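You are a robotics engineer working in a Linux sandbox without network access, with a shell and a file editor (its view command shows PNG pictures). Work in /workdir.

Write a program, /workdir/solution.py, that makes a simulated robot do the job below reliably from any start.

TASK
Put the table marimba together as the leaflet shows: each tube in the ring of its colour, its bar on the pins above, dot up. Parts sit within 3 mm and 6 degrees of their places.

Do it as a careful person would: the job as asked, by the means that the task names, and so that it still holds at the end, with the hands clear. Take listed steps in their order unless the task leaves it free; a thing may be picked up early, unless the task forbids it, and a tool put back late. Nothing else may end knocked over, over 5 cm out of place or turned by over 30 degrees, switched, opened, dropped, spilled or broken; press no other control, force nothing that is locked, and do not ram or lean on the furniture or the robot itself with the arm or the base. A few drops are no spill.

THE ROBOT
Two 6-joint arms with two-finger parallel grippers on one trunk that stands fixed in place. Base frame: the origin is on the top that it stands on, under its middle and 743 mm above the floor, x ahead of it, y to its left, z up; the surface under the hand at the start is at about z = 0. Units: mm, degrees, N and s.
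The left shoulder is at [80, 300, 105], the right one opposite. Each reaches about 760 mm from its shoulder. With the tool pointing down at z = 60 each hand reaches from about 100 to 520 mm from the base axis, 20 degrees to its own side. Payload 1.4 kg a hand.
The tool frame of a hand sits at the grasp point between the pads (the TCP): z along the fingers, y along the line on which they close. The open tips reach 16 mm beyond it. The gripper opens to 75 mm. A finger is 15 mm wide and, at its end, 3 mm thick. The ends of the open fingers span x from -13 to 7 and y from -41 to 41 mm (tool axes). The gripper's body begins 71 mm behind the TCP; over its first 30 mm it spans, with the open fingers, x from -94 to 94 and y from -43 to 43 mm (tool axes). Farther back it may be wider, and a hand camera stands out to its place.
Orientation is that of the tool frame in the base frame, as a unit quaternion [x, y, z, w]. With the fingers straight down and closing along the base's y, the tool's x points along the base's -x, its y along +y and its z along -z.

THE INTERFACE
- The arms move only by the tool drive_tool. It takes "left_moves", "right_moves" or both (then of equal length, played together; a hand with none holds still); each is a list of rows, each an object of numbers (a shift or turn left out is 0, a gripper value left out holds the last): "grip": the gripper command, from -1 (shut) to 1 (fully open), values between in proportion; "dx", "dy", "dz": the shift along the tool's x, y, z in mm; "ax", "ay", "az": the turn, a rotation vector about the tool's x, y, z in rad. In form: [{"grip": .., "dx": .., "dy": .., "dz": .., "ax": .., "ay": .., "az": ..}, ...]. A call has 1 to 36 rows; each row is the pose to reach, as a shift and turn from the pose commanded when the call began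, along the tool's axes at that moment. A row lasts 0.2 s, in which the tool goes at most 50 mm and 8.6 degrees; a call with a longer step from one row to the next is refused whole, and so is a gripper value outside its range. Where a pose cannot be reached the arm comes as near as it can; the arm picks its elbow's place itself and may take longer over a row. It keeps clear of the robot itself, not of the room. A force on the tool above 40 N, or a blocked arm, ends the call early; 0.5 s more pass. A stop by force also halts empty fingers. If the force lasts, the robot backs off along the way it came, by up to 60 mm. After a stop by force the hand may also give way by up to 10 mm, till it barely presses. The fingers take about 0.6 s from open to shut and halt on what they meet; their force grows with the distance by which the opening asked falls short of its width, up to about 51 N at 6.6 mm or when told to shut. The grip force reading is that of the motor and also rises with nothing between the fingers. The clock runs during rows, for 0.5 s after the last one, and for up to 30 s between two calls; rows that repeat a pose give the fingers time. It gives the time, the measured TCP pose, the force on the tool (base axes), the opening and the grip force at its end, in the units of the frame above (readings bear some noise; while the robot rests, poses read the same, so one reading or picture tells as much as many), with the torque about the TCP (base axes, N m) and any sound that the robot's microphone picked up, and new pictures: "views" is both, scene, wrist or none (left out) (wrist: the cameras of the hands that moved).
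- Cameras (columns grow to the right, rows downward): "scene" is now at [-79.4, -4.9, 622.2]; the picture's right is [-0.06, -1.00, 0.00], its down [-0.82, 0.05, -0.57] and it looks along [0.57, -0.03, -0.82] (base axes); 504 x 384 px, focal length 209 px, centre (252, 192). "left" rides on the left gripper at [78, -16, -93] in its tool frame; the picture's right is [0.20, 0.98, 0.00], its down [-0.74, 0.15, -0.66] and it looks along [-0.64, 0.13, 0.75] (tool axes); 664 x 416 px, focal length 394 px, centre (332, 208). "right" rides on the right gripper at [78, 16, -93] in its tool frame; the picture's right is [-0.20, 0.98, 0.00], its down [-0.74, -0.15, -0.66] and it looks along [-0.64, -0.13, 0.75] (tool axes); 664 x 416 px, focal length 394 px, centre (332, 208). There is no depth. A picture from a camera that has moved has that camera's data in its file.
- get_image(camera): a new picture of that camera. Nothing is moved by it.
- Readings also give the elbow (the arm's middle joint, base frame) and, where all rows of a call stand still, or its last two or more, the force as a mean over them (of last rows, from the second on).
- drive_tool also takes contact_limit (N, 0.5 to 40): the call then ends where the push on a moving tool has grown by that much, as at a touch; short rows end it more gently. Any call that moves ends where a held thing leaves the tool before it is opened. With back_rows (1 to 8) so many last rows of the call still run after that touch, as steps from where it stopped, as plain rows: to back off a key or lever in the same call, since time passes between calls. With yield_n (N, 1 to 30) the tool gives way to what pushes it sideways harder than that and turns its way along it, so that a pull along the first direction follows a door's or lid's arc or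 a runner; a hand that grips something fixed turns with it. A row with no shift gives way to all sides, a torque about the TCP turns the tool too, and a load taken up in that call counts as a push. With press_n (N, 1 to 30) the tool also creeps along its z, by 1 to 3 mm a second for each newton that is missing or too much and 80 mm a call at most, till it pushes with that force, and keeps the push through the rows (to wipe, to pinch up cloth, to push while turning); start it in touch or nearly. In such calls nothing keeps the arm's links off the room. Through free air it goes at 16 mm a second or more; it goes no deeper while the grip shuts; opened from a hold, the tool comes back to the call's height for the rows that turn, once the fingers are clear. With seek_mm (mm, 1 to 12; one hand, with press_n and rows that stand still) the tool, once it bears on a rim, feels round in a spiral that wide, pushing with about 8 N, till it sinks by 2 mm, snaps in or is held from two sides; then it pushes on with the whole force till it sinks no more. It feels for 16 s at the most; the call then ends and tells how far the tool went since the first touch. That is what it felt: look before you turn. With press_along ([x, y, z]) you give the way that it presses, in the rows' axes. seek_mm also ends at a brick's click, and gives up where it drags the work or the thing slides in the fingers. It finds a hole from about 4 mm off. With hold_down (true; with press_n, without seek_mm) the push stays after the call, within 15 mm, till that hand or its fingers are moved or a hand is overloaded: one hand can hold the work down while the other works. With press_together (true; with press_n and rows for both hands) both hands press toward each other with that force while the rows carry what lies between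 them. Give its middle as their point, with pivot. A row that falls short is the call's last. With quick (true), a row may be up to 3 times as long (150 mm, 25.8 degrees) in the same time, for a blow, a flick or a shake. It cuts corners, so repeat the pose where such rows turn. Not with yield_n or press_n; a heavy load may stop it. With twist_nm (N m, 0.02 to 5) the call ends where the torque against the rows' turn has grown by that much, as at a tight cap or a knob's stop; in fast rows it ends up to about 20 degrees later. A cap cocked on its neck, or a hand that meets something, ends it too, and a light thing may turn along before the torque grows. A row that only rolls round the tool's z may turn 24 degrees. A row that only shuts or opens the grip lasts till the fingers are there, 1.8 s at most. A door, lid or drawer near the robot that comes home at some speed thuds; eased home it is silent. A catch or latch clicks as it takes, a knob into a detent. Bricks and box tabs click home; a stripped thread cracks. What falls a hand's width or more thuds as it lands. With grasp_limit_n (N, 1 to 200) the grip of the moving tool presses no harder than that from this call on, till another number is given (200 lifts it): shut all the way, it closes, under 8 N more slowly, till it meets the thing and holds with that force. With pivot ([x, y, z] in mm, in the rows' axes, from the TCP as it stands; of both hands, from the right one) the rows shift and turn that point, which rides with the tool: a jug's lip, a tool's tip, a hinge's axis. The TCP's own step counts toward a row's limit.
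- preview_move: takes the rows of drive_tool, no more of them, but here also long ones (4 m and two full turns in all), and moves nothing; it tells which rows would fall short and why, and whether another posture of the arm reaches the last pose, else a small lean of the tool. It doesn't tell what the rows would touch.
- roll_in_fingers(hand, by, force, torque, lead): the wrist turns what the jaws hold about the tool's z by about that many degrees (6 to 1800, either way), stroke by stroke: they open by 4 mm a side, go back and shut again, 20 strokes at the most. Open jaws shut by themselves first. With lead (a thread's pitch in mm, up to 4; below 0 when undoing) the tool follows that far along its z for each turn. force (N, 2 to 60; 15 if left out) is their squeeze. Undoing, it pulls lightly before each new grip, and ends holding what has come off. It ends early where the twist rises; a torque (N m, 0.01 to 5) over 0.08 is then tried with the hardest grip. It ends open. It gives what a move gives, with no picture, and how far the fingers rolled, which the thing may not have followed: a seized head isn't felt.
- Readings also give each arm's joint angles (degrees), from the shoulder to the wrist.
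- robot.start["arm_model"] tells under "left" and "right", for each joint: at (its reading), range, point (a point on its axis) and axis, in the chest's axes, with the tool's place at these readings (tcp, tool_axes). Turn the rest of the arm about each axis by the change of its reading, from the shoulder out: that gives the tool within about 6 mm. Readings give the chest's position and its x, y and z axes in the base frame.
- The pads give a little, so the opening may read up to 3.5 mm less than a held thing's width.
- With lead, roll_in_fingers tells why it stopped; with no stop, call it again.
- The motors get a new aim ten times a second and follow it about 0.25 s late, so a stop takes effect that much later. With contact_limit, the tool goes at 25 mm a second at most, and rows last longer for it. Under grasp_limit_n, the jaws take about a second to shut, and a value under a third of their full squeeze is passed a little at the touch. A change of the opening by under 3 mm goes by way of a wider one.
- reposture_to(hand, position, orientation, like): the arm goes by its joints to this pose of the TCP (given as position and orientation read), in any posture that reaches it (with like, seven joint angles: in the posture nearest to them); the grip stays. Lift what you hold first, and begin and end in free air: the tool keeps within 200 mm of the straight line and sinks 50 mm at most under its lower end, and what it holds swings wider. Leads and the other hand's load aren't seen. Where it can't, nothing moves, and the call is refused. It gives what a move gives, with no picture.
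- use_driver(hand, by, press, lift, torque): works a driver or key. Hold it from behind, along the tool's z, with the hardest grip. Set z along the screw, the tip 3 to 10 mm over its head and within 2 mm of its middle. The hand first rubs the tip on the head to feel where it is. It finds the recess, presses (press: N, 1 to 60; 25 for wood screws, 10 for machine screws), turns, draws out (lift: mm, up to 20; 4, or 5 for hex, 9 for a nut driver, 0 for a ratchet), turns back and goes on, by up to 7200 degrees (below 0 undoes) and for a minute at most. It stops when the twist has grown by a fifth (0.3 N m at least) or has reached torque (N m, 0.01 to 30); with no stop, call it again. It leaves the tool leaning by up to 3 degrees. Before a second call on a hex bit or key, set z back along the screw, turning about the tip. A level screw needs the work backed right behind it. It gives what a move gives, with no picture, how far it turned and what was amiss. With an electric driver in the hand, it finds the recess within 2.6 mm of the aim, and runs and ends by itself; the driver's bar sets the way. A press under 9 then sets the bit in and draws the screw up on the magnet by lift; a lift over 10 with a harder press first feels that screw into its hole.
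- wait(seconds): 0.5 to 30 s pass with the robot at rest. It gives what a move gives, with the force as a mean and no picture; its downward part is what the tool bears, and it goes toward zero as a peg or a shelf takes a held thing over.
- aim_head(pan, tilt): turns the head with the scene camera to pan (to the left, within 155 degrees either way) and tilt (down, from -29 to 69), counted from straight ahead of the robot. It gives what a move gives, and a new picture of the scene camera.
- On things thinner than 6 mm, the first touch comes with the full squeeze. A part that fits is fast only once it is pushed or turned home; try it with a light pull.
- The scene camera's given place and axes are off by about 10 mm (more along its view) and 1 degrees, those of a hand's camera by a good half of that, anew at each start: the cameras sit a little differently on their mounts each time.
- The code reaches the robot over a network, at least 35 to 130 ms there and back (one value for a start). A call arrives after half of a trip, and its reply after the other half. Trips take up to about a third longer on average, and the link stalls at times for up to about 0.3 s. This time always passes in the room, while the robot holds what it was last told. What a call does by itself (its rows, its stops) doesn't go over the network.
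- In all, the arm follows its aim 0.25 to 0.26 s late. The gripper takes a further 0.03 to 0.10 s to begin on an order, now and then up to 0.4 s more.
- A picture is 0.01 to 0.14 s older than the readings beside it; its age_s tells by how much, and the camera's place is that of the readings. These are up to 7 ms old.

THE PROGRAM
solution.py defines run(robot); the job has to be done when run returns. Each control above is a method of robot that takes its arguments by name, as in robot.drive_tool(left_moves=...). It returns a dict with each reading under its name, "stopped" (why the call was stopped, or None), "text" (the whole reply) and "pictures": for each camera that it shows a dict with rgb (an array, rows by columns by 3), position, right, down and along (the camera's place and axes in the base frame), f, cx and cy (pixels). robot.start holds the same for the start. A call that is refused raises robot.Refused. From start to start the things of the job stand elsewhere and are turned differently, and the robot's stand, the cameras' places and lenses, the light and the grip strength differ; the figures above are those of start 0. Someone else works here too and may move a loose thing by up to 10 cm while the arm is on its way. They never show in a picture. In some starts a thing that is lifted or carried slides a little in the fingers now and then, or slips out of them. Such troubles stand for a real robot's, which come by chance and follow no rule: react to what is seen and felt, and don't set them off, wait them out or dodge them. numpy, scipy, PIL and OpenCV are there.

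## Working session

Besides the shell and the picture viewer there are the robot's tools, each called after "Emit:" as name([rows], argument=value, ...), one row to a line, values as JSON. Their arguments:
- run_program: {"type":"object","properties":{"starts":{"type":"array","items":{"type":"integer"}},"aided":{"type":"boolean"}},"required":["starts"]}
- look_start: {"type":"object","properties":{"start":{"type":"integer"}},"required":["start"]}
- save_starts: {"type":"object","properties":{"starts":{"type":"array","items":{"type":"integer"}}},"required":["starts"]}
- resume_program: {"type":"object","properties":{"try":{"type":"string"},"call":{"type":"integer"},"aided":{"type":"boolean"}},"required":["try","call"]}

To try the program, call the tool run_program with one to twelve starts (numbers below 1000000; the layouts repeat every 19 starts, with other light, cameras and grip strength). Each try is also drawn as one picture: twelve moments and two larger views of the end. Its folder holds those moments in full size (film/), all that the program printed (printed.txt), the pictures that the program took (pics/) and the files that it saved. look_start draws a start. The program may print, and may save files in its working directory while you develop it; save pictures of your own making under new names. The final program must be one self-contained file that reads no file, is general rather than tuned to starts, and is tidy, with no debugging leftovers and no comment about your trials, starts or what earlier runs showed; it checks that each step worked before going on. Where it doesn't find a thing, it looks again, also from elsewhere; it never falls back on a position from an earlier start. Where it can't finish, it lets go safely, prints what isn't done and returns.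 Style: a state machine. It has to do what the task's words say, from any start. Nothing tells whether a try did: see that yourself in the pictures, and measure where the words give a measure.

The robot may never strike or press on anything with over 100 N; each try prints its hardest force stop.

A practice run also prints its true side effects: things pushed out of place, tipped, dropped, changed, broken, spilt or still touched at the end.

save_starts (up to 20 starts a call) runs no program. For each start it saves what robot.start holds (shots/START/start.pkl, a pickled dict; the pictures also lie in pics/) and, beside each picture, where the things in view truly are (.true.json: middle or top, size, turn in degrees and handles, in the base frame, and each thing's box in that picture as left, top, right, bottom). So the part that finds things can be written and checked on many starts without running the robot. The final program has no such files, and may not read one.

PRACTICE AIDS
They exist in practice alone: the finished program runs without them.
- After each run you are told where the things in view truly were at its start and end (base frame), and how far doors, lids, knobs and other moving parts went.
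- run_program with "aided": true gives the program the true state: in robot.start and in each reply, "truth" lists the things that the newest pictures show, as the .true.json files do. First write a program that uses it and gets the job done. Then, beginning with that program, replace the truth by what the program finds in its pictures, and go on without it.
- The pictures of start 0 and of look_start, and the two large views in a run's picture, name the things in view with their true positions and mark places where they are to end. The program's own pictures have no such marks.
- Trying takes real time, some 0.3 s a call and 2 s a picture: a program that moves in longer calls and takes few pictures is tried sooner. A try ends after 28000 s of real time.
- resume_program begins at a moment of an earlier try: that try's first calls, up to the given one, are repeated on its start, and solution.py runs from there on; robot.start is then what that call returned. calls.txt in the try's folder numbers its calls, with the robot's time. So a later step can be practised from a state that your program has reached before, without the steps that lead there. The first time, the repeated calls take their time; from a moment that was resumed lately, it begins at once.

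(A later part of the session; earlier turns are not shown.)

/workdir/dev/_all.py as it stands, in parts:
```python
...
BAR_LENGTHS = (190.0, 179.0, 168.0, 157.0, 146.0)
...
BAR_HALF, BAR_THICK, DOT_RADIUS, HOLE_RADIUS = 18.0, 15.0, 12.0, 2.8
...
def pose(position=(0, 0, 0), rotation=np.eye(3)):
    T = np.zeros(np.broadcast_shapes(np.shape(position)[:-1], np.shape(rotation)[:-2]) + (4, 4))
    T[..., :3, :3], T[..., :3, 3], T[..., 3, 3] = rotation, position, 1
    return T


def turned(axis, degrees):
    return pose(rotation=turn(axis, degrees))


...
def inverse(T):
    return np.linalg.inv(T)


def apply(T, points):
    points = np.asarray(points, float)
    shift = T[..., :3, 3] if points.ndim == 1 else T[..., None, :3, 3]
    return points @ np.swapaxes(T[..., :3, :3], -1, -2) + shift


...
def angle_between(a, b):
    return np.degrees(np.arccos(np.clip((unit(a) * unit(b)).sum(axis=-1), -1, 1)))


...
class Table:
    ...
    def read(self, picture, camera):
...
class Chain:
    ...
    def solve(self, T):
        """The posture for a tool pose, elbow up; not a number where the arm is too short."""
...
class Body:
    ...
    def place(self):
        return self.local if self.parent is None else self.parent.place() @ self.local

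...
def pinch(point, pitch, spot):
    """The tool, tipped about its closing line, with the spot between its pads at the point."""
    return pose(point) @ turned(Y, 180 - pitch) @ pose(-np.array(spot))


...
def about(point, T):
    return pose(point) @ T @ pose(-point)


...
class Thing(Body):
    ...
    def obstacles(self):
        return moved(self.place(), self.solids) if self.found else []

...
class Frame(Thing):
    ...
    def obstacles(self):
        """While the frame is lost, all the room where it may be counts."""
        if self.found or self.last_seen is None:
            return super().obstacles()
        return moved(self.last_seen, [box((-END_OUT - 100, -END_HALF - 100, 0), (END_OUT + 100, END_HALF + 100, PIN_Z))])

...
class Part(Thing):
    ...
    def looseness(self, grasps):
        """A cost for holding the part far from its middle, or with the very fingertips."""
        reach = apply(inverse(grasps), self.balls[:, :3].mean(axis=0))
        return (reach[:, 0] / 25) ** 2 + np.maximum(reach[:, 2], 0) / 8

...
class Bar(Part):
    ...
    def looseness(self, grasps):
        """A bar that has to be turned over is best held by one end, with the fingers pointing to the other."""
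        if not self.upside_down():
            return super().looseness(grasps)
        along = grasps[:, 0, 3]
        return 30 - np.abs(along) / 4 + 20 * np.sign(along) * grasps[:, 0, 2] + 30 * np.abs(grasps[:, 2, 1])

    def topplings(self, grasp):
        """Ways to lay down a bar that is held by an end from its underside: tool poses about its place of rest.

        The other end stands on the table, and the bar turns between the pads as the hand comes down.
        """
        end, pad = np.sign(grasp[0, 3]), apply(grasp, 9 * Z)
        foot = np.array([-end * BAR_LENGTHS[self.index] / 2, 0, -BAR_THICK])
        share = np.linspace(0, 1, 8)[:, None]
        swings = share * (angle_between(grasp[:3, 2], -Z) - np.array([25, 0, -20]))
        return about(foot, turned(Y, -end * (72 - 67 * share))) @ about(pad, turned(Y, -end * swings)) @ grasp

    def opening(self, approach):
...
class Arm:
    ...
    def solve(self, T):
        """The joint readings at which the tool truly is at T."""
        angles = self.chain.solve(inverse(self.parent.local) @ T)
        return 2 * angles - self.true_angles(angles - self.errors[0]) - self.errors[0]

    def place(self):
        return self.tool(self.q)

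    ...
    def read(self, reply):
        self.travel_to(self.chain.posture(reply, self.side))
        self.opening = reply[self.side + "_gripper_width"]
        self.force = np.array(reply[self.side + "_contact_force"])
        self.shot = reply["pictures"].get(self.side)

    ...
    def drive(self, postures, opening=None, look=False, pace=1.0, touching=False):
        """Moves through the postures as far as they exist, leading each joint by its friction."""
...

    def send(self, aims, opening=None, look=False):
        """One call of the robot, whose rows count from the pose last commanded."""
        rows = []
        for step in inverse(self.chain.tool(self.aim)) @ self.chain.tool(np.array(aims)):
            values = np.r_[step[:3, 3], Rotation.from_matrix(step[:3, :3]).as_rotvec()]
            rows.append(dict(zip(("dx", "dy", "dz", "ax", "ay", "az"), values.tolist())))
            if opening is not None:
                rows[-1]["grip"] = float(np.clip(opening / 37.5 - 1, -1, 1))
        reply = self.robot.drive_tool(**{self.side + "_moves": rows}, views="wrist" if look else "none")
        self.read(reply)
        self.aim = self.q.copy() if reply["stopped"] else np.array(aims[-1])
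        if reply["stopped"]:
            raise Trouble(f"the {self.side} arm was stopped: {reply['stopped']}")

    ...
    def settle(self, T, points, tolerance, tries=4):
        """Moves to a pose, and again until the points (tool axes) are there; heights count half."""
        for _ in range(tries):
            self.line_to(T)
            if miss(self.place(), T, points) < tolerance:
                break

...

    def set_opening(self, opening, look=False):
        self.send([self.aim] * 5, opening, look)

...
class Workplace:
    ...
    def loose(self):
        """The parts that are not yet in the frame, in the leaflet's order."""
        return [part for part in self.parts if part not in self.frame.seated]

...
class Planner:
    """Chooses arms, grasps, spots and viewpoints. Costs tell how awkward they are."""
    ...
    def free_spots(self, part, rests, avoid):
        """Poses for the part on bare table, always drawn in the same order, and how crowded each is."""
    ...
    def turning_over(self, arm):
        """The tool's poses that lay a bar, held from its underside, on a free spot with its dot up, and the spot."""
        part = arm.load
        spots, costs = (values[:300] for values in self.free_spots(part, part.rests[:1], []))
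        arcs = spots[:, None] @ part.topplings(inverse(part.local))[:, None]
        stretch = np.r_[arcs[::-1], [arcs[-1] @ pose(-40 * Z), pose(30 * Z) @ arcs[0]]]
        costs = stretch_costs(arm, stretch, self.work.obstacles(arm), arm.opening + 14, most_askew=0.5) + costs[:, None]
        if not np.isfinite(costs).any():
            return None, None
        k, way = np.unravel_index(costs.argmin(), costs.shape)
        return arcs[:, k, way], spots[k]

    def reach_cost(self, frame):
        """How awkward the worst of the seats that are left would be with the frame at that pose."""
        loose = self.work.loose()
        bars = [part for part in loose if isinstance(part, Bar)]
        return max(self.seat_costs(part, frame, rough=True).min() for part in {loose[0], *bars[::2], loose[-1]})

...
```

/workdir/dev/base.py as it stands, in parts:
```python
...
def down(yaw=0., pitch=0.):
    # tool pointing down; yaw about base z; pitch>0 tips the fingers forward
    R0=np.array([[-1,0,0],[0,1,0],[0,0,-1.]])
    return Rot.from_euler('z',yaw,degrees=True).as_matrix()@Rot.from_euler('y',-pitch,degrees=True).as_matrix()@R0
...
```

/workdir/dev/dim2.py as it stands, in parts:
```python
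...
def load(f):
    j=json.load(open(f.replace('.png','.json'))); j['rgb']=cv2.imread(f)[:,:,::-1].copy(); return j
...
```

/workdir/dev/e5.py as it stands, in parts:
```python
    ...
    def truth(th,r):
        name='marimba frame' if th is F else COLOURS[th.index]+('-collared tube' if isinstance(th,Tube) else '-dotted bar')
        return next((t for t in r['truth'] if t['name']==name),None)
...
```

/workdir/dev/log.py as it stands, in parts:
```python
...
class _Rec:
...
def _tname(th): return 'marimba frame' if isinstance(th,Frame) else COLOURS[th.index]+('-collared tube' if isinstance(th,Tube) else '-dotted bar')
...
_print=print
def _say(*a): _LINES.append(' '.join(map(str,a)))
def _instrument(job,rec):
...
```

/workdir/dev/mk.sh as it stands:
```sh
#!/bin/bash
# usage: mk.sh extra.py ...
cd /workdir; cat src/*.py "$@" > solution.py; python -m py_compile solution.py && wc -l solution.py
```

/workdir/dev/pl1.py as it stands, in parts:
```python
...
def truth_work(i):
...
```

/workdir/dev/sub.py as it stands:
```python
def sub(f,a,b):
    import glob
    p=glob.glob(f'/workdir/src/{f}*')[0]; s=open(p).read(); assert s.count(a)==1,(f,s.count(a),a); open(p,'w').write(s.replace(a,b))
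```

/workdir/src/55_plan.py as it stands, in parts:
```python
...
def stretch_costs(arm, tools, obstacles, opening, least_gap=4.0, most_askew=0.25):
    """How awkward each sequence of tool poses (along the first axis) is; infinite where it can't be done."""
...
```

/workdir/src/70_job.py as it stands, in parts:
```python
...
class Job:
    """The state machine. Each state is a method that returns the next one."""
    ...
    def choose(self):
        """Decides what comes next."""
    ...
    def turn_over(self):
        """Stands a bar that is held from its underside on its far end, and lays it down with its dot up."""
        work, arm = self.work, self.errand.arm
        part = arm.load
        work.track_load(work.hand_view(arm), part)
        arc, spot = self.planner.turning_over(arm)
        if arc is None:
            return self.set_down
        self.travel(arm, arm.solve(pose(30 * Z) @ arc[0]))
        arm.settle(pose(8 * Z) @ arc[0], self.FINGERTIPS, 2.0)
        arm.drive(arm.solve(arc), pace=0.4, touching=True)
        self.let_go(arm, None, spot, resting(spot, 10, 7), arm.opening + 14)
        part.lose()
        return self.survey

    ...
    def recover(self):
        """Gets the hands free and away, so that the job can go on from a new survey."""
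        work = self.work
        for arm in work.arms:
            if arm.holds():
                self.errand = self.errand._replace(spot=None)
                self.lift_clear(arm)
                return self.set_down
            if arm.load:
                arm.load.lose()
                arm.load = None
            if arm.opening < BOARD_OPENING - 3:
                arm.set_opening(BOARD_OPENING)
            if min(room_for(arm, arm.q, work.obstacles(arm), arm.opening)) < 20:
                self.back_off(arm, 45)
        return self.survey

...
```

Emit:
run_program(starts=[13], aided=true)

```text
start 13: the program ran to its end; ended at 2166 s after 625 calls; force stops 5, the hardest at 44 N; side effects: none; picture: runs/034_start13/film.png
truly, at the start (base frame, mm): marimba frame middle [247.0, 30.0, 81.0], turned -9.0 degrees; red-collared tube middle [365.0, 400.0, 53.0], turned 86.0 degrees; red-dotted bar middle [535.0, -109.0, 8.0], turned 115.0 degrees; orange-collared tube middle [425.0, -266.0, 47.0], turned -131.0 degrees; orange-dotted bar middle [330.0, 210.0, 8.0], turned -78.0 degrees; yellow-collared tube middle [220.0, 337.0, 40.0], turned -40.0 degrees; yellow-dotted bar middle [228.0, -559.0, 8.0], turned 59.0 degrees; green-collared tube middle [289.0, 336.0, 35.0], turned 23.0 degrees; green-dotted bar middle [239.0, -240.0, 8.0], turned -7.0 degrees; blue-dotted bar middle [240.0, 491.0, 8.0], turned -57.0 degrees; leaflet middle [602.0, 269.0, 133.0], turned -99.0 degrees; beeswax tin lid middle [660.0, -240.0, 27.0], turned -90.0 degrees; beeswax tin middle [660.0, -240.0, 15.0], turned -90.0 degrees; marimba mallet middle [640.0, -420.0, 11.0], turned -86.0 degrees
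truly, at the end (base frame, mm): marimba frame middle [247.0, 30.0, 81.0], turned -9.0 degrees; red-collared tube middle [365.0, 400.0, 53.0], turned 86.0 degrees; red-dotted bar middle [137.0, 47.0, 149.0], turned 171.0 degrees; orange-collared tube middle [443.0, -309.0, 17.0], turned -157.0 degrees; orange-dotted bar middle [191.0, 39.0, 149.0], turned 171.0 degrees; yellow-collared tube middle [220.0, 337.0, 40.0], turned -40.0 degrees; yellow-dotted bar middle [310.0, -283.0, 8.0], turned 23.0 degrees; green-collared tube middle [289.0, 336.0, 35.0], turned 23.0 degrees; green-dotted bar middle [196.0, -246.0, 8.0], turned 15.0 degrees; blue-collared tube middle [255.0, -428.0, 31.0], turned 36.0 degrees; blue-dotted bar middle [240.0, 491.0, 8.0], turned -57.0 degrees; leaflet middle [602.0, 269.0, 133.0], turned -99.0 degrees
  86.]
[172 714s] turn_over: the right arm was stopped: stopped in row 34 (right hand): the force on the tool passed its limit at 41 N (the readings
slid red bar 0mm 0deg False
slid red bar 0mm 0deg False
[188 785s] choose: no hand can take the red bar to its place
[234 922s] turned orange bar 1 [330.0, 210.0, 33.0] [ 196. -102.   85.]
[234 922s] turn_over: the right arm was stopped: stopped in row 36 (right hand): the force on the tool passed its limit at 43 N (the readings
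slid orange bar 0mm 0deg False
slid orange bar 4mm 0deg True
[260 1020s] turned orange bar 2 [442.0, -143.0, 27.0] [ 206. -101.   91.]
[260 1020s] turn_over: the right arm was stopped: stopped in row 36 (right hand): the arm was blocked
slid orange bar 0mm 0deg False
slid orange bar 0mm 0deg False
[284 1097s] turned orange bar 2 [331.0, -127.0, 27.0] [ 332. -125.   22.]
[304 1163s] turned orange bar 1 [342.0, 178.0, 29.0] [339. 181.  22.]
[324 1221s] turned orange bar 2 [341.0, -129.0, 23.0] [ 342. -126.   17.]
[345 1282s] turned orange bar 1 [346.0, 178.0, 29.0] [342. 181.  23.]
[359 1328s] fetch: the fingers do not get around the orange bar
[379 1393s] turned orange bar 1 [345.0, -135.0, 34.0] [ 424. -200.   73.]
[379 1393s] turn_over: the right arm was stopped: stopped in row 23 (right hand): the arm was blocked
slid orange bar 12mm 9deg True
[410 1508s] turned orange bar 0 [331.0, -230.0, 34.0] [ 201. -102.   91.]
[410 1508s] turn_over: the right arm was stopped: stopped in row 36 (right hand): the arm was blocked
slid orange bar 0mm 0deg False
[435 1572s] turned orange bar 3 [414.0, -164.0, 21.0] [ 416. -163.   15.]
[455 1635s] turned orange bar 1 [334.0, 180.0, 31.0] [332. 183.  24.]
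[474 1687s] turned orange bar 2 [418.0, -169.0, 24.0] [ 420. -167.   17.]
[493 1739s] turned orange bar 1 [338.0, 181.0, 30.0] [337. 185.  22.]
[522 1829s] turned orange bar 0 [299.0, -202.0, 8.0] [ 410. -200.   15.]
[573 1964s] turned yellow bar 1 [229.0, -557.0, 29.0] [ 331. -207.   78.]
[573 1964s] turn_over: the right arm was stopped: stopped in row 36 (right hand): the force on the tool passed its limit at 44 N (the readings
slid yellow bar 0mm 0deg False
slid yellow bar 0mm 0deg False
[593 2023s] turned yellow bar 1 [370.0, -162.0, 33.0] [ 372. -160.   26.]
[614 2096s] turned yellow bar 2 [338.0, 180.0, 29.0] [336. 183.  23.]
[624 2156s] fetch: the yellow bar is not where it was
[625 2166s] Not in place: yellow bar, green bar, blue bar, red tube, orange tube, yellow tube, green tube, blue tube
```

```bash
cd /workdir; grep -v 'track frame' runs/034_start13/trace.txt | sed -n '25,150p' | cut -c1-200
```

```text
      cpu 16
[30 174s] choose
[30 174s] survey
[32 184s] choose
[32 184s] fetch red bar right cost 58.3 pitch 144 seat
     [33 193s] track red bar True q 1.00 s 75 err [-4.9 -1.6 -0.5] yaw 0.4
     [34 197s] track red bar True q 0.96 s 70 err [-4.7 -1.5 -0.6] yaw 0.3
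     [36 199s] track red bar True q 0.92 s 63 err [-5.1 -1.3 -0.6] yaw 0.4
[42 208s] turn_over
     [43 208s] track red bar True q 0.83 s 41 err [-4.7  0.1  1. ] yaw 0.6
!! [47 247s] turned red bar 2 [527.0, -113.0, 24.0] [ 205. -103.   94.]
      cpu 19
!! [47 247s] turn_over: the right arm was stopped: stopped in row 36 (right hand): the arm was blocked; the commanded pose is now the measured one
[47 247s] recover
[47 247s] set_down
     [48 247s] track red bar False  err [-20.   -2.5  -0.9] yaw -2.0
     [48 247s] track red bar False  err [-40.3  -6.    4.9] yaw -0.1
     [48 247s] track red bar False  err [20.4  4.2  9.5] yaw 1.4
     [48 247s] track red bar False  err [-57.5  -9.1  17.5] yaw 0.4
     [48 247s] track red bar False  err [35.6  6.6 24.4] yaw 0.9
     [48 247s] track red bar False  err [-69.3 -11.3  35.2] yaw 0.6
!! [48 247s] SLID red bar 0.0 mm 0.0 deg False
     [50 276s] track red bar True q 0.92 s 34 err [-3.9  0.5 -1.3] yaw 0.5
!! [50 276s] SLID red bar 6.6 mm 3.2 deg True
     [58 289s] track red bar True q 0.97 s 69 err [-4.3 -1.1 -0.5] yaw 0.8
      cpu 21
[58 289s] choose
[58 289s] survey
[60 294s] choose
[60 294s] fetch red bar right cost 58.3 pitch 144 seat
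     [61 303s] track red bar True q 1.00 s 117 err [-4.3 -1.2 -0.5] yaw 0.8
     [61 303s] track orange tube True q 0.99 s 69 err [-3.1 -1.8 -0. ]
     [62 308s] track red bar True q 0.98 s 73 err [-4.3 -1.3 -0.5] yaw 0.8
     [65 312s] track red bar True q 0.91 s 63 err [-4.4 -1.1 -0.5] yaw 0.8
[69 319s] turn_over
     [70 319s] track red bar True q 0.84 s 37 err [-3.9 -1.9  0.5] yaw 0.8
!! [74 352s] turned red bar 2 [389.0, -178.0, 29.0] [ 191. -104.   89.]
      cpu 15
!! [74 352s] turn_over: the right arm was stopped: stopped in row 36 (right hand): the force on the tool passed its limit at 44 N (the readings are from after the stop); the commanded pose is now the 
[74 352s] recover
[74 352s] set_down
     [75 352s] track red bar False  err [-31.1  -3.7  -3.5] yaw -3.9
     [75 352s] track red bar False  err [-51.2  -7.7   3.4] yaw -1.5
     [75 352s] track red bar False  err [9.8 4.1 4.8] yaw 1.7
     [75 352s] track red bar False  err [-67.7 -11.   16.9] yaw -0.8
     [75 352s] track red bar False  err [25.8  7.1 19. ] yaw 0.9
     [75 352s] track red bar False  err [-78.7 -13.3  35.4] yaw -0.5
!! [75 352s] SLID red bar 0.0 mm 0.0 deg False
     [77 389s] track red bar False  err [-0.9  0.4 12.3] yaw 0.5
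     [77 389s] track red bar False  err [-3.1 -0.6 33.7] yaw -0.1
     [77 389s] track red bar False  err [-18.   -1.8 -26.7] yaw 1.7
     [77 389s] track red bar False  err [-12.4  -2.9  53.1] yaw -0.9
     [77 389s] track red bar False  err [-35.2  -4.7 -39.4] yaw 2.8
     [77 389s] track red bar False  err [-27.6  -6.2  68.1] yaw -2.5
!! [77 389s] SLID red bar 0.0 mm 0.0 deg False
     [85 406s] track red bar True q 0.94 s 71 err [-3.5 -0.4 -0.5] yaw 0.8
      cpu 31
[85 406s] choose
[85 406s] survey
[87 414s] choose
[87 414s] fetch red bar right cost 59.2 pitch 144 seat
     [88 423s] track red bar True q 0.90 s 85 err [-1.1 -1.6 -3. ] yaw 0.7
     [88 423s] track green bar True q 1.00 s 83 err [-2.4 -2.7 -0.4] yaw 0.2
     [89 428s] track red bar True q 0.83 s 62 err [ 4.4 -2.5 -3.6] yaw 1.2
     [91 430s] track red bar True q 0.89 s 55 err [-3.7 -0.3  0.3] yaw 0.4
[95 437s] turn_over
     [96 437s] track red bar True q 0.83 s 41 err [-3.5 -0.5  1.2] yaw 0.5
!! [99 474s] turned red bar 1 [170.0, -113.0, 34.0] [ 312. -159.   89.]
      cpu 21
!! [99 474s] turn_over: the right arm was stopped: stopped in row 36 (right hand): the arm was blocked; the commanded pose is now the measured one
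[99 474s] recover
[99 474s] set_down
     [100 474s] track red bar False  err [ -4.  -17.4  -5.6] yaw 2.8
     [100 474s] track red bar False  err [ -6.6 -37.3   1.6] yaw 1.0
     [100 474s] track red bar False  err [ 1.  23.5  1.6] yaw -1.7
     [100 474s] track red bar False  err [ -8.7 -53.4  15.3] yaw 0.6
     [100 474s] track red bar False  err [ 3.  39.7 15.3] yaw -1.0
     [100 474s] track red bar False  err [-10.2 -64.   33.7] yaw 0.3
!! [100 474s] SLID red bar 0.0 mm 0.0 deg False
     [101 486s] track red bar False  err [4.3 5.4 9.9] yaw 1.3
     [101 486s] track red bar False  err [ 1.4  5.5 30.9] yaw 2.8
     [101 486s] track red bar False  err [ -8.7  -5.2 -28.6] yaw -2.1
     [101 486s] track red bar False  err [-7.6  1.9 49.9] yaw 4.9
     [101 486s] track red bar False  err [-23.  -14.5 -41.2] yaw -5.4
     [101 486s] track red bar False  err [-21.6  -4.9  64.4] yaw 8.9
!! [101 486s] SLID red bar 0.0 mm 0.0 deg False
     [109 502s] track red bar True q 0.98 s 63 err [ 0.2  0.4 -0.5] yaw 0.2
[109 502s] choose
[109 502s] survey
[111 507s] choose
[111 507s] fetch red bar right cost 59.4 pitch 144 seat
     [112 514s] track red bar True q 1.00 s 95 err [-0.5  1.7 -0.6] yaw 0.3
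     [113 518s] track red bar True q 0.99 s 74 err [-0.3  1.4 -0.6] yaw 0.3
     [115 520s] track red bar True q 0.93 s 65 err [-0.4  1.5 -0.7] yaw 0.3
[121 529s] turn_over
     [122 529s] track red bar True q 0.88 s 42 err [-1.2  0.   0.7] yaw 0.7
!! [126 557s] turned red bar 1 [443.0, -142.0, 27.0] [ 197. -103.   93.]
!! [126 557s] turn_over: the right arm was stopped: stopped in row 36 (right hand): the force on the tool passed its limit at 42 N (the readings are from after the stop); the commanded pose is now the
[126 557s] recover
[126 557s] set_down
     [127 557s] track red bar False  err [-21.7  -2.1  -1.7] yaw -2.4
     [127 557s] track red bar False  err [-42.1  -6.2   4.5] yaw 0.0
     [127 557s] track red bar False  err [19.2  5.9  8.2] yaw 2.2
     [127 557s] track red bar False  err [-59.2  -9.7  17.5] yaw 0.6
     [127 557s] track red bar False  err [34.8  8.7 23.1] yaw 1.6
     [127 557s] track red bar False  err [-70.9 -12.2  35.7] yaw 1.0
!! [127 557s] SLID red bar 0.0 mm 0.0 deg False
     [129 586s] track red bar False  err [2.  1.1 8.2] yaw 0.0
     [129 586s] track red bar False  err [ 0.6 -0.1 29.9] yaw -0.9
     [129 586s] track red bar False  err [-16.7  -0.8 -30.3] yaw 2.2
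     [129 586s] track red bar False  err [-8.  -2.6 49.7] yaw -2.0
     [129 586s] track red bar False  err [-34.5  -3.6 -42.5] yaw 4.7
     [129 586s] track red bar False  err [-22.7  -6.1  65.3] yaw -3.9
!! [129 586s] SLID red bar 0.0 mm 0.0 deg False
     [136 600s] track red bar True q 0.97 s 60 err [-1.   0.1 -0.4] yaw 0.3
      cpu 22
[136 600s] choose
[136 600s] survey
[138 608s] choose
[138 608s] fetch red bar right cost 59.2 pitch 144 seat
     [139 617s] track red bar True q 1.00 s 85 err [-0.8  0.1 -0.4] yaw 0.2
     [140 620s] track red bar True q 0.97 s 71 err [-0.9  0.2 -0.3] yaw 0.3
     [143 623s] track red bar True q 0.91 s 62 err [-1.   0.2 -0.3] yaw 0.2
[149 633s] turn_over
     [150 633s] track red bar True q 0.81 s 40 err [-1.2 -0.2  1. ] yaw -0.0
!! [150 633s] turned red bar 1 [169.0, -115.0, 32.0] [ 168. -115.   25.]
```

View /workdir/runs/034_start13/film.png

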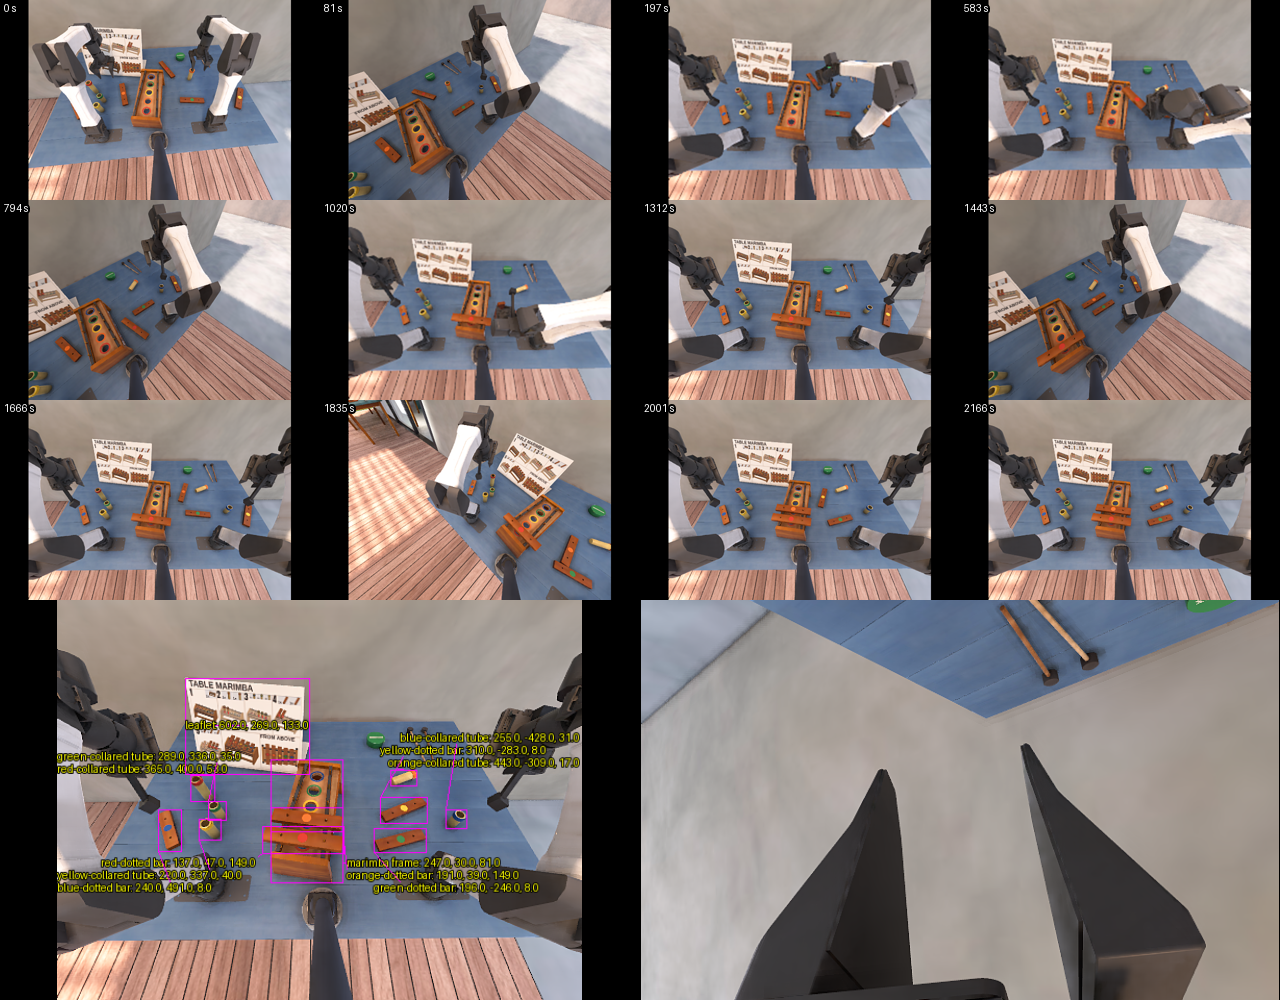

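```bash
cd /workdir/dev; python - <<'EOF'
from lib import *
st,log=pickle.load(open('/workdir/runs/034_start13/log.pkl','rb'))
for a,b in ((41,48),(68,75),(505,524)):
  for n in range(a,b):
    nm,kw,r=log[n-1]
    if nm!='drive_tool': print(n,nm); continue
    s='right' if 'right_moves' in kw else 'left'; rows=kw[s+'_moves']
    print(n,len(rows),np.array(r[s+'_position']).round(),np.array(r[s+'_joint angles']).round(),'F',r[s+'_contact_force'],'M',r[s+'_moment'],r[s+'_gripper_width'],r[s+'_gripper_force'],(r['stopped'] or '')[:90])
  print()
EOF
grep -n 'orange bar\|!!' ../runs/034_start13/trace.txt | grep -A12 '\[49[3-9]\|\[50\|\[51' | cut -c1-150 | head -40; ls ../runs/034_start13/pics | sed -n 24,34p
```

```text
41 5 [ 475. -134.   21.] [ 22.  20.   0. 111.  11.  88.  -3.] F [-0.6, -0.7, 0.3] M [0.03, -0.07, -0.05] 35.3 59.9 
42 5 [ 468. -136.   41.] [ 22.  18.   0. 108.  19.  88.  -3.] F [-0.3, 0.1, -1.4] M [-0.03, 0.04, 0.01] 35.3 59.8 
43 get_image
44 36 [ 239. -142.  238.] [  85.  -43.    0.  139.   46.  149. -104.] F [0.0, 1.3, 0.6] M [0.02, 0.04, -0.02] 35.3 59.9 
45 7 [212. -98. 182.] [  96.  -24.    0.  148.   40.  161. -106.] F [0.9, 0.7, -0.9] M [-0.04, 0.05, -0.03] 35.3 60.3 
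46 4 [211. -98. 163.] [  96.  -22.    0.  151.   35.  162. -105.] F [0.4, -0.3, -0.3] M [-0.04, 0.06, -0.01] 35.3 60.0 
47 36 [200. -98. 166.] [  92.  -25.    0.  133.   62.  134. -101.] F [-0.8, 0.5, -1.7] M [-0.02, -0.03, -0.02] 35.4 59.8 stopped in row 36 (right hand): the arm was blocked; the commanded pose is now the measure

68 5 [ 327. -186.   21.] [ 27. -13.   0. 146.  10. 100.  13.] F [0.0, 0.2, 2.0] M [-0.01, 0.05, -0.03] 35.2 60.4 
69 6 [ 324. -187.   45.] [ 27. -15.   0. 141.  19. 100.  12.] F [0.3, -1.1, -1.9] M [0.0, 0.03, 0.0] 35.2 59.9 
70 get_image
71 36 [212. -98. 186.] [  96.  -24.    0.  146.   42.  162. -105.] F [-0.1, -0.6, -1.5] M [0.01, 0.05, 0.03] 35.2 60.1 
72 1 [212. -97. 186.] [  96.  -24.    0.  146.   42.  162. -105.] F [0.4, 0.5, -1.8] M [0.0, 0.05, 0.02] 35.2 59.8 
73 4 [211. -97. 166.] [  96.  -21.    0.  150.   37.  162. -103.] F [-0.2, -0.2, -0.1] M [-0.04, 0.05, 0.02] 35.2 60.3 
74 36 [188. -99. 161.] [  94.  -25.    0.  132.   64.  131. -100.] F [-0.5, -0.4, -0.1] M [-0.01, 0.0, -0.01] 35.4 59.7 stopped in row 36 (right hand): the force on the tool passed its limit at 44 N (the readin

505 5 [ 270. -110.   46.] [  57.   -5.    0.  131.   47.  102. -112.] F [-0.2, 1.2, -0.1] M [-0.02, 0.03, -0.04] 44.8 0.0 
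506 get_image
507 5 [ 279. -109.   25.] [  56.   -2.    0.  134.   41.  101. -114.] F [0.0, -0.1, 1.5] M [-0.02, -0.01, -0.03] 44.8 0.0 
508 4 [ 278. -109.   24.] [  56.   -2.    0.  134.   41.  101. -114.] F [-0.1, 0.2, -0.3] M [0.02, 0.02, -0.02] 44.8 0.1 
509 4 [ 279. -111.   23.] [  55.   -1.    0.  134.   41.  101. -113.] F [-0.7, 0.1, 0.3] M [0.02, 0.0, 0.0] 44.8 0.0 
510 4 [ 278. -111.   23.] [  55.   -1.    0.  134.   41.  101. -113.] F [-0.1, 0.5, -0.7] M [0.03, -0.02, 0.03] 44.8 0.0 
511 5 [ 278. -111.   23.] [  55.   -1.    0.  134.   41.  101. -113.] F [0.8, -1.0, 0.7] M [0.02, -0.07, -0.01] 35.4 60.3 
512 6 [ 276. -114.   47.] [  56.   -3.    0.  129.   49.  101. -113.] F [0.2, 0.0, -1.4] M [0.03, 0.02, 0.06] 35.4 60.0 
513 get_image
514 36 [ 437. -166.  270.] [ 27. -20.   0. 147. -50. 108.   2.] F [-0.7, 0.8, 0.1] M [-0.06, 0.08, 0.02] 35.4 60.0 
515 5 [ 439. -202.  173.] [ 24. -11.   0. 158. -63. 111.  -2.] F [0.1, 0.8, -0.8] M [-0.01, 0.04, 0.02] 35.4 60.0 
516 5 [ 444. -198.  154.] [ 24.  -3.   0. 159. -72. 112.  -2.] F [-1.0, -0.6, -0.7] M [0.01, 0.04, 0.01] 35.4 60.2 
517 4 [ 442. -198.  156.] [ 24.  -4.   0. 159. -73. 111.  -2.] F [0.8, 1.0, -0.9] M [-0.01, 0.06, -0.03] 35.4 59.8 
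518 36 [ 410. -194.  157.] [ 24. -22.   0. 138.  -2. 108.  11.] F [0.3, -0.5, 2.8] M [-0.11, -0.08, -0.01] 35.4 60.2 
519 30 [ 357. -198.   29.] [ 16.  23.   0. 100.  59.  88.  13.] F [-2.3, -0.3, -0.6] M [-0.01, -0.1, -0.03] 35.3 60.0 
520 5 [ 356. -199.   30.] [ 16.  23.   0. 100.  59.  88.  12.] F [-0.3, -0.7, 0.1] M [-0.03, -0.03, -0.01] 49.1 0.0 
521 5 [ 360. -198.   50.] [16. 21.  0. 97. 62. 88. 12.] F [0.4, 0.2, -1.2] M [0.0, 0.01, -0.02] 49.1 0.0 
522 5 [ 363. -200.  100.] [16. 18.  0. 89. 71. 88. 11.] F [-0.9, -0.3, -0.9] M [-0.04, -0.04, 0.02] 49.1 0.1 
523 13 [ 248. -386.  280.] [-25. -30.   0.  95.  75.  90.   0.] F [0.3, 0.9, 1.0] M [0.03, 0.0, -0.03] 49.1 0.1 

66:!! [50 276s] SLID red bar 6.6 mm 3.2 deg True
81:!! [74 352s] turned red bar 2 [389.0, -178.0, 29.0] [ 191. -104.   89.]
83:!! [74 352s] turn_over: the right arm was stopped: stopped in row 36 (right hand): the force on the tool passed its limit at 44 N (the readings are
92:!! [75 352s] SLID red bar 0.0 mm 0.0 deg False
99:!! [77 389s] SLID red bar 0.0 mm 0.0 deg False
114:!! [99 474s] turned red bar 1 [170.0, -113.0, 34.0] [ 312. -159.   89.]
116:!! [99 474s] turn_over: the right arm was stopped: stopped in row 36 (right hand): the arm was blocked; the commanded pose is now the measured one
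125:!! [100 474s] SLID red bar 0.0 mm 0.0 deg False
132:!! [101 486s] SLID red bar 0.0 mm 0.0 deg False
145:!! [126 557s] turned red bar 1 [443.0, -142.0, 27.0] [ 197. -103.   93.]
146:!! [126 557s] turn_over: the right arm was stopped: stopped in row 36 (right hand): the force on the tool passed its limit at 42 N (the readings a
155:!! [127 557s] SLID red bar 0.0 mm 0.0 deg False
162:!! [129 586s] SLID red bar 0.0 mm 0.0 deg False
--
501:     [493 1739s] track orange bar True q 0.91 s 47 err [-0.8  3.6 -0.3] yaw 0.4
502:!! [493 1739s] turned orange bar 1 [338.0, 181.0, 30.0] [337. 185.  22.]
504:     [493 1739s] track orange bar True q 0.91 s 47 err [-0.7  3.6 -0.3] yaw 0.4
505:     [494 1752s] track orange bar True q 0.94 s 49 err [ 0.6  1.7 -0.2] yaw -0.1
506:     [500 1760s] track orange bar True q 0.98 s 85 err [-0.7  0.6 -0.5] yaw 0.1
511:[502 1769s] fetch orange bar right cost 69.0 pitch 168 seat
513:     [503 1779s] track orange bar True q 0.99 s 98 err [-0.   1.5 -0.4] yaw 0.2
515:     [504 1782s] track orange bar True q 0.94 s 62 err [-0.1  1.4 -0.3] yaw 0.2
516:     [506 1783s] track orange bar True q 0.90 s 71 err [ 0.1  1.3 -0.3] yaw 0.2
518:     [513 1793s] track orange bar True q 0.90 s 49 err [ 0.2  2.9 -0. ] yaw 0.8
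519:!! [522 1829s] turned orange bar 0 [299.0, -202.0, 8.0] [ 410. -200.   15.]
527:     [528 1848s] FOUND orange bar q 0.90 s 78 err [ 0.6 -0.8  1.4] yaw 0.0
529:[528 1848s] fetch orange bar right cost 7.2 pitch 15 seat
531:     [529 1859s] track orange bar False  err [ 0.6 -0.8  1.4] yaw 0.0
533:     [529 1859s] FOUND orange bar q 0.98 s 122 err [ 1.4  0.4 -1.4] yaw 0.3
536:[529 1859s] fetch orange bar right cost 3.2 pitch 15 seat
538:     [530 1868s] track orange bar True q 0.65 s 71 err [ 1.1  0.9 -1.3] yaw 0.3
539:     [531 1871s] track orange bar True q 0.97 s 109 err [ 1.   0.6 -1. ] yaw 0.3
540:     [533 1873s] track orange bar True q 0.96 s 124 err [ 1.4  0.6 -1.2] yaw 0.3
542:     [539 1888s] track orange bar True q 0.86 s 89 err [-2.1  2.  -0.3] yaw 0.6
544:     [541 1891s] track orange bar True q 0.84 s 88 err [-1.4  3.   0.1] yaw 0.4
546:     [549 1902s] track orange bar True q 0.90 s 93 err [ 0.3  1.4 -0.2] yaw 0.4
023_scene.png
024_scene.json
024_scene.png
025_right.json
025_right.png
029_left.json
029_left.png
030_left.json
030_left.png
034_right.json
034_right.png
```

```bash
cd /workdir/dev; grep -n 'set_opening(.*look' ../src/*.py; cat > ed.py <<'EOF'
from sub import *
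sub('50','''    def send(self, aims, opening=None, look=False):''','''    def send(self, aims, opening=None, look=False, **options):''')
sub('50','''views="wrist" if look else "none")''','''views="wrist" if look else "none", **options)''')
sub('50','''    def set_opening(self, opening, look=False):
        self.send([self.aim] * 5, opening, look)''','''    def set_opening(self, opening, squeeze=200):
        self.send([self.aim] * 5, opening, grasp_limit_n=squeeze)''')
sub('70','''        arm.settle(pose(8 * Z) @ arc[0], self.FINGERTIPS, 2.0)
        arm.drive(arm.solve(arc), pace=0.4, touching=True)
''','''        arm.settle(pose(3 * Z) @ arc[0], self.FINGERTIPS, 2.0)
        arm.set_opening(0, squeeze=7)
        arm.drive(arm.solve(arc), pace=0.5, touching=True)
''')
sub('70','''        if arc is None:
''','''        if arc is None:
            self.planner.snags.append(pose(-30 * Z) @ arm.place())
''')
sub('70','''                self.errand = self.errand._replace(spot=None)
''','''                self.errand = self.errand._replace(spot=None)
                arm.set_opening(0)
''')
sub('47','''        swings = share * (angle_between''','''        swings = share ** 2 * (angle_between''')
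EOF
python ed.py; cat > e14.py <<'EOF'

def run(robot):
    """Harness: bars only; each is first turned dot-down."""
    rec=_Rec(robot); job=Job(rec); w=job.work; flipped=set(); choose=Job.choose; turn_over=Job.turn_over; n=[0]
    w.loose=lambda:[p for p in w.parts[5:]+w.parts[:5] if p not in w.frame.seated]
    def c2(self):
        p=w.loose()[0]
        if len(w.frame.seated)==2 or n[0]>7: return None
        if p.found and p not in flipped and p.parent is None and self.planner.reach_cost(w.frame.place())<=5:
            flipped.add(p); p.local=p.local@pose(-15*Z)@turned(X,180.); p.shows_its_colour=lambda *a:True
        return choose(self)
    def t2(self):
        p=self.errand.part; n[0]+=1; r=None
        try:
            r=turn_over(self)
            if r==self.survey and 'shows_its_colour' in p.__dict__: del p.shows_its_colour
            return r
        finally:
            t=rec.truth.get(_tname(p)); print('turned',p.name,r.__name__ if r else '-',str(t['tilt']),str(t['centre']),str(p.place()[:3,3].round()))
    Job.choose=c2; Job.turn_over=t2; _instrument(job,rec); Job.MOST_TROUBLES=5
    try: job.run()
    except Exception:
        _say(_tb.format_exc()); _print(_tb.format_exc()[-900:])
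    finally:
        open('trace.txt','w').write('\n'.join(_LINES)+'\n'); _pk.dump((rec.start,rec.log),open('log.pkl','wb'))
EOF
cd ..; dev/mk.sh dev/log.py dev/e14.py
```

```text
../src/50_arm.py:150:    def set_opening(self, opening, look=False):
2487 solution.py
```

Emit:
run_program(starts=[13], aided=true)

```text
start 13: the program ran to its end; ended at 667 s after 212 calls; force stops 0; side effects: none; picture: runs/035_start13/film.png
truly, at the start (base frame, mm): marimba frame middle [247.0, 30.0, 81.0], turned -9.0 degrees; red-collared tube middle [365.0, 400.0, 53.0], turned 86.0 degrees; red-dotted bar middle [535.0, -109.0, 8.0], turned 115.0 degrees; orange-collared tube middle [425.0, -266.0, 47.0], turned -131.0 degrees; orange-dotted bar middle [330.0, 210.0, 8.0], turned -78.0 degrees; yellow-collared tube middle [220.0, 337.0, 40.0], turned -40.0 degrees; yellow-dotted bar middle [228.0, -559.0, 8.0], turned 59.0 degrees; green-collared tube middle [289.0, 336.0, 35.0], turned 23.0 degrees; green-dotted bar middle [239.0, -240.0, 8.0], turned -7.0 degrees; blue-dotted bar middle [240.0, 491.0, 8.0], turned -57.0 degrees; leaflet middle [602.0, 269.0, 133.0], turned -99.0 degrees; beeswax tin lid middle [660.0, -240.0, 27.0], turned -90.0 degrees; beeswax tin middle [660.0, -240.0, 15.0], turned -90.0 degrees; marimba mallet middle [640.0, -420.0, 11.0], turned -86.0 degrees
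truly, at the end (base frame, mm): marimba frame middle [247.0, 30.0, 81.0], turned -9.0 degrees; red-collared tube middle [365.0, 400.0, 53.0], turned 86.0 degrees; red-dotted bar middle [136.0, 47.0, 149.0], turned 171.0 degrees; orange-collared tube middle [425.0, -266.0, 47.0], turned -131.0 degrees; orange-dotted bar middle [239.0, 258.0, 8.0], turned -106.0 degrees; yellow-collared tube middle [220.0, 337.0, 40.0], turned -40.0 degrees; yellow-dotted bar middle [228.0, -559.0, 8.0], turned 59.0 degrees; green-collared tube middle [289.0, 336.0, 35.0], turned 23.0 degrees; green-dotted bar middle [239.0, -240.0, 8.0], turned -7.0 degrees; blue-collared tube middle [255.0, -428.0, 31.0], turned 36.0 degrees; blue-dotted bar middle [240.0, 491.0, 8.0], turned -57.0 degrees; leaflet middle [602.0, 269.0, 133.0], turned -99.0 degrees
[47 216s] turned red bar survey 180 [314.0, -182.0, 8.0] [ 310. -190.   15.]
[64 268s] turned red bar set_down 179 [311.0, -183.0, 32.0] [ 309. -185.   25.]
[90 360s] turned red bar survey 0 [314.0, -184.0, 8.0] [ 310. -190.   15.]
[127 457s] turned orange bar set_down 1 [329.0, 207.0, 26.0] [323. 209.  20.]
slid orange bar 3mm 0deg True
[147 510s] turned orange bar set_down 2 [449.0, -145.0, 26.0] [ 448. -143.   18.]
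[168 567s] turned orange bar set_down 2 [341.0, -127.0, 26.0] [ 338. -125.   20.]
[187 618s] turned orange bar set_down 1 [342.0, 178.0, 30.0] [336. 180.  23.]
[205 653s] turned orange bar set_down 1 [310.0, 227.0, 32.0] [302. 229.  25.]
```

```bash
cd /workdir/dev; grep 'fetch.*bar' ../runs/035_start13/trace.txt; cat > t3.py <<'EOF'
from lib import *
import lib,pl1
w=pl1.truth_work(13); P=Planner(w); part=w.parts[6]; a=w.arms[1]
spots,_=P.free_spots(part,part.rests[:1],[]); spots=spots[:150]; print(len(spots)); obs=w.obstacles(a,part)
for pitch in (0,12,24,36,48):
  for way in (0.,180.):
    g=pose((-60,0,-7.5))@turned(X,180.)@pinch(0*Z,-pitch,(0,0,16-4))@turned(Z,way)
    arcs=spots[:,None]@part.topplings(g)[:,None]; stretch=np.r_[arcs[::-1],[arcs[-1]@pose(-40*Z),pose(30*Z)@arcs[0]]]
    c0=stretch_costs(a,stretch,None,50,most_askew=.5); c=stretch_costs(a,stretch,obs,50,most_askew=.5)
    print(pitch,way,g[:3,2].round(2),'cam up' if g[2,0]<0 else 'cam down/level',np.isfinite(c0).sum(axis=0),np.isfinite(c).sum(axis=0),c.min().round(1), part.looseness(g[None]))
print(a.chain.low,a.chain.high)
EOF
python t3.py
```

```text
[27 153s] fetch red bar right cost 58.3 pitch 144 seat
[54 242s] fetch red bar right cost 59.8 pitch 144 seat
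[72 300s] fetch red bar right cost 58.8 pitch 144 seat
[95 375s] fetch red bar right cost 3.5 pitch 15 seat
[117 434s] fetch orange bar right cost 62.3 pitch 144 seat
[136 487s] fetch orange bar right cost 58.8 pitch 144 seat
[157 540s] fetch orange bar left cost 59.2 pitch 144 seat
[176 595s] fetch orange bar left cost 62.9 pitch 156 seat
[195 635s] fetch orange bar left cost 67.8 pitch 168 seat
74
0 0.0 [0. 0. 1.] cam down/level [0 0 0] [0 0 0] inf [7.26]
0 180.0 [0. 0. 1.] cam up [0 0 0] [0 0 0] inf [7.26]
12 0.0 [-0.21  0.    0.98] cam up [0 0 0] [0 0 0] inf [5.51]
12 180.0 [-0.21  0.    0.98] cam down/level [0 0 0] [0 0 0] inf [5.51]
24 0.0 [-0.41  0.    0.91] cam up [0 0 0] [0 0 0] inf [4.81]
24 180.0 [-0.41  0.    0.91] cam down/level [0 0 0] [0 0 0] inf [4.81]
36 0.0 [-0.59  0.    0.81] cam up [0 0 0] [0 0 0] inf [3.77]
36 180.0 [-0.59  0.    0.81] cam down/level [0 0 0] [0 0 0] inf [3.77]
48 0.0 [-0.74  0.    0.67] cam up [0 0 0] [0 0 0] inf [2.58]
48 180.0 [-0.74  0.    0.67] cam down/level [0 0 0] [0 0 0] inf [2.58]
[-148.  -88.    2.  -88.    2. -118.] [173. 118. 175.  88. 178. 118.]
```

```bash
cd /workdir/dev; cat > ed.py <<'EOF'
from sub import *
sub('47','''        The other end stands on the table, and the bar turns between the pads as the hand comes down.
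        """
        end, pad = np.sign(grasp[0, 3]), apply(grasp, 9 * Z)
        foot = np.array([-end * BAR_LENGTHS[self.index] / 2, 0, -BAR_THICK])
        share = np.linspace(0, 1, 8)[:, None]
        swings = share ** 2 * (angle_between(grasp[:3, 2], -Z) - np.array([25, 0, -20]))
        return about(foot, turned(Y, -end * (72 - 67 * share))) @ about(pad, turned(Y, -end * swings)) @ grasp
''','''        The other end is pressed on the table, and the bar turns between the pads as the hand comes down.
        Each way has a cost for how steeply the bar stands at first.
        """
        end, pad = np.sign(grasp[0, 3]), apply(grasp, 9 * Z)
        foot = np.array([end * (5 - BAR_LENGTHS[self.index] / 2), 0, -BAR_THICK])
        slopes, pitches = np.array(list(itertools.product((72, 88, 104), (25, 0, -20)))).T
        share = np.linspace(0, 1, 8)[:, None]
        bar = about(foot, turned(Y, -end * (slopes + (5 - slopes) * share)))
        hand = about(pad, turned(Y, -end * share * (angle_between(grasp[:3, 2], -Z) - pitches)))
        return bar @ hand @ grasp, slopes / 4
''')
sub('65','''        spots, costs = (values[:300] for values in self.free_spots(part, part.rests[:1], []))
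        arcs = spots[:, None] @ part.topplings(inverse(part.local))[:, None]
        stretch = np.r_[arcs[::-1], [arcs[-1] @ pose(-40 * Z), pose(30 * Z) @ arcs[0]]]
        costs = stretch_costs(arm, stretch, self.work.obstacles(arm), arm.opening + 14, most_askew=0.5) + costs[:, None]
''','''        spots, crowding = (values[:100] for values in self.free_spots(part, part.rests[:1], []))
        spots, crowding = (spots[:, None] @ part.spins).reshape(-1, 4, 4), np.repeat(crowding, 2)
        arcs, steepness = part.topplings(inverse(part.local))
        arcs = spots[:, None] @ arcs[:, None]
        stretch = np.r_[arcs[::-1], [arcs[-1] @ pose(-40 * Z), pose(30 * Z) @ arcs[0]]]
        costs = stretch_costs(arm, stretch, self.work.obstacles(arm), arm.opening + 14, most_askew=0.5)
        costs += crowding[:, None] + steepness
''')
sub('70','arm.settle(pose(3 * Z) @ arc[0]','arm.settle(pose(12 * Z) @ arc[0]')
EOF
python ed.py; cat > t3.py <<'EOF'
from lib import *
import lib,pl1
w=pl1.truth_work(13); P=Planner(w); part=w.parts[6]; a=w.arms[1]
spots,_=P.free_spots(part,part.rests[:1],[]); spots=(spots[:100,None]@part.spins).reshape(-1,4,4); print(len(spots)); obs=w.obstacles(a,part)
for pitch in (0,12,24,36,48):
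  for way in (0.,180.):
    g=pose((-60,0,-7.5))@turned(X,180.)@pinch(0*Z,-pitch,(0,0,16-4))@turned(Z,way); t=time.time()
    arcs=spots[:,None]@part.topplings(g)[0][:,None]; stretch=np.r_[arcs[::-1],[arcs[-1]@pose(-40*Z),pose(30*Z)@arcs[0]]]
    c0=stretch_costs(a,stretch,None,50,most_askew=.5); c=stretch_costs(a,stretch,obs,50,most_askew=.5)
    print(pitch,way,g[:3,2].round(2),g[:3,0].round(2),np.isfinite(c0).sum(axis=0),np.isfinite(c).sum(axis=0),c.min().round(1), part.looseness(g[None]),round(time.time()-t))
EOF
python t3.py
```

```text
148
0 0.0 [0. 0. 1.] [-1.  0.  0.] [ 0  0  0  0  0  0 12 13 13] [ 0  0  0  0  0  0 10 11 12] 0.0 [7.26] 5
0 180.0 [0. 0. 1.] [ 1. -0. -0.] [ 4  0  0 23 12 12 36 30 31] [ 0  0  0  8  7  6 20 25 21] 0.0 [7.26] 1
12 0.0 [-0.21  0.    0.98] [-0.98 -0.   -0.21] [0 0 0 0 0 0 0 0 0] [0 0 0 0 0 0 0 0 0] inf [5.51] 0
12 180.0 [-0.21  0.    0.98] [ 0.98 -0.    0.21] [ 0  0  0 14  8  0 33 30 20] [ 0  0  0  0  0  0  4 12 15] 0.0 [5.51] 2
24 0.0 [-0.41  0.    0.91] [-0.91 -0.   -0.41] [0 0 0 0 0 0 0 0 0] [0 0 0 0 0 0 0 0 0] inf [4.81] 0
24 180.0 [-0.41  0.    0.91] [ 0.91 -0.    0.41] [ 0  0  0  0  5  3  0 16 11] [0 0 0 0 0 0 0 0 0] inf [4.81] 2
36 0.0 [-0.59  0.    0.81] [-0.81 -0.   -0.59] [0 0 0 0 0 0 0 0 0] [0 0 0 0 0 0 0 0 0] inf [3.77] 0
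36 180.0 [-0.59  0.    0.81] [ 0.81 -0.    0.59] [ 0  0  0  0  0  0  0 10 10] [0 0 0 0 0 0 0 0 0] inf [3.77] 0
48 0.0 [-0.74  0.    0.67] [-0.67 -0.   -0.74] [0 0 0 0 0 0 0 0 0] [0 0 0 0 0 0 0 0 0] inf [2.58] 0
48 180.0 [-0.74  0.    0.67] [ 0.67 -0.    0.74] [0 0 0 0 0 0 0 0 0] [0 0 0 0 0 0 0 0 0] inf [2.58] 0
```

```bash
cd /workdir/dev; sed -i 's/pose((-60,0,-7.5))/pose((60,0,-7.5))/' t3.py; python t3.py
```

```text
148
0 0.0 [0. 0. 1.] [-1.  0.  0.] [ 4  0  0 23 12 12 36 30 31] [ 0  0  0  8  7  6 20 25 21] 0.0 [7.26] 1
0 180.0 [0. 0. 1.] [ 1. -0. -0.] [ 0  0  0  0  0  0 12 13 13] [ 0  0  0  0  0  0 10 11 12] 0.0 [7.26] 0
12 0.0 [-0.21  0.    0.98] [-0.98 -0.   -0.21] [10  0  0 30 21 22 34 33 35] [ 0  0  0 14 16 13 21 27 25] 0.0 [8.57] 1
12 180.0 [-0.21  0.    0.98] [ 0.98 -0.    0.21] [ 0  0  0  6  6  4 15 20 19] [ 0  0  0  4  4  3 13 19 18] 0.0 [8.57] 1
24 0.0 [-0.41  0.    0.91] [-0.91 -0.   -0.41] [27 16 16 36 26 27 32 39 40] [ 9  8  6 20 20 17 24 32 29] 0.0 [9.36] 1
24 180.0 [-0.41  0.    0.91] [ 0.91 -0.    0.41] [ 5  5  1 13 12  8 23 22 20] [ 2  3  0 10 11  7 16 20 18] 0.0 [9.36] 0
36 0.0 [-0.59  0.    0.81] [-0.81 -0.   -0.59] [28 17 17 32 30 30 39 41 42] [12 11  8 21 24 20 27 33 30] 0.0 [9.68] 1
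36 180.0 [-0.59  0.    0.81] [ 0.81 -0.    0.59] [13 11  1 20 18 13 21 24 24] [ 3  5  0 14 16 12 16 21 21] 0.0 [9.68] 1
48 0.0 [-0.74  0.    0.67] [-0.67 -0.   -0.74] [32 21 21 32 33 34 39 46 45] [16 17 13 23 28 23 27 36 35] 0.0 [9.65] 1
48 180.0 [-0.74  0.    0.67] [ 0.67 -0.    0.74] [25 21  8 20 19 14 25 25 25] [11 16  7 15 17 13 18 21 23] 0.0 [9.65] 1
```

```bash
cd /workdir; python - <<'EOF'
s=open('dev/e14.py').read()
s=s.replace("    Job.choose=c2;","""    tp=Bar.topplings
    def tp2(self,g):
        a,c=tp(self,g); return a,(c if n[0]%3==0 else -c if n[0]%3==1 else np.abs(c-22))
    Bar.topplings=tp2
    Job.choose=c2;""").replace("==2 or n[0]>7","==3 or n[0]>7")
open('dev/e14.py','w').write(s)
EOF
dev/mk.sh dev/log.py dev/e14.py
```

```text
2497 solution.py
```

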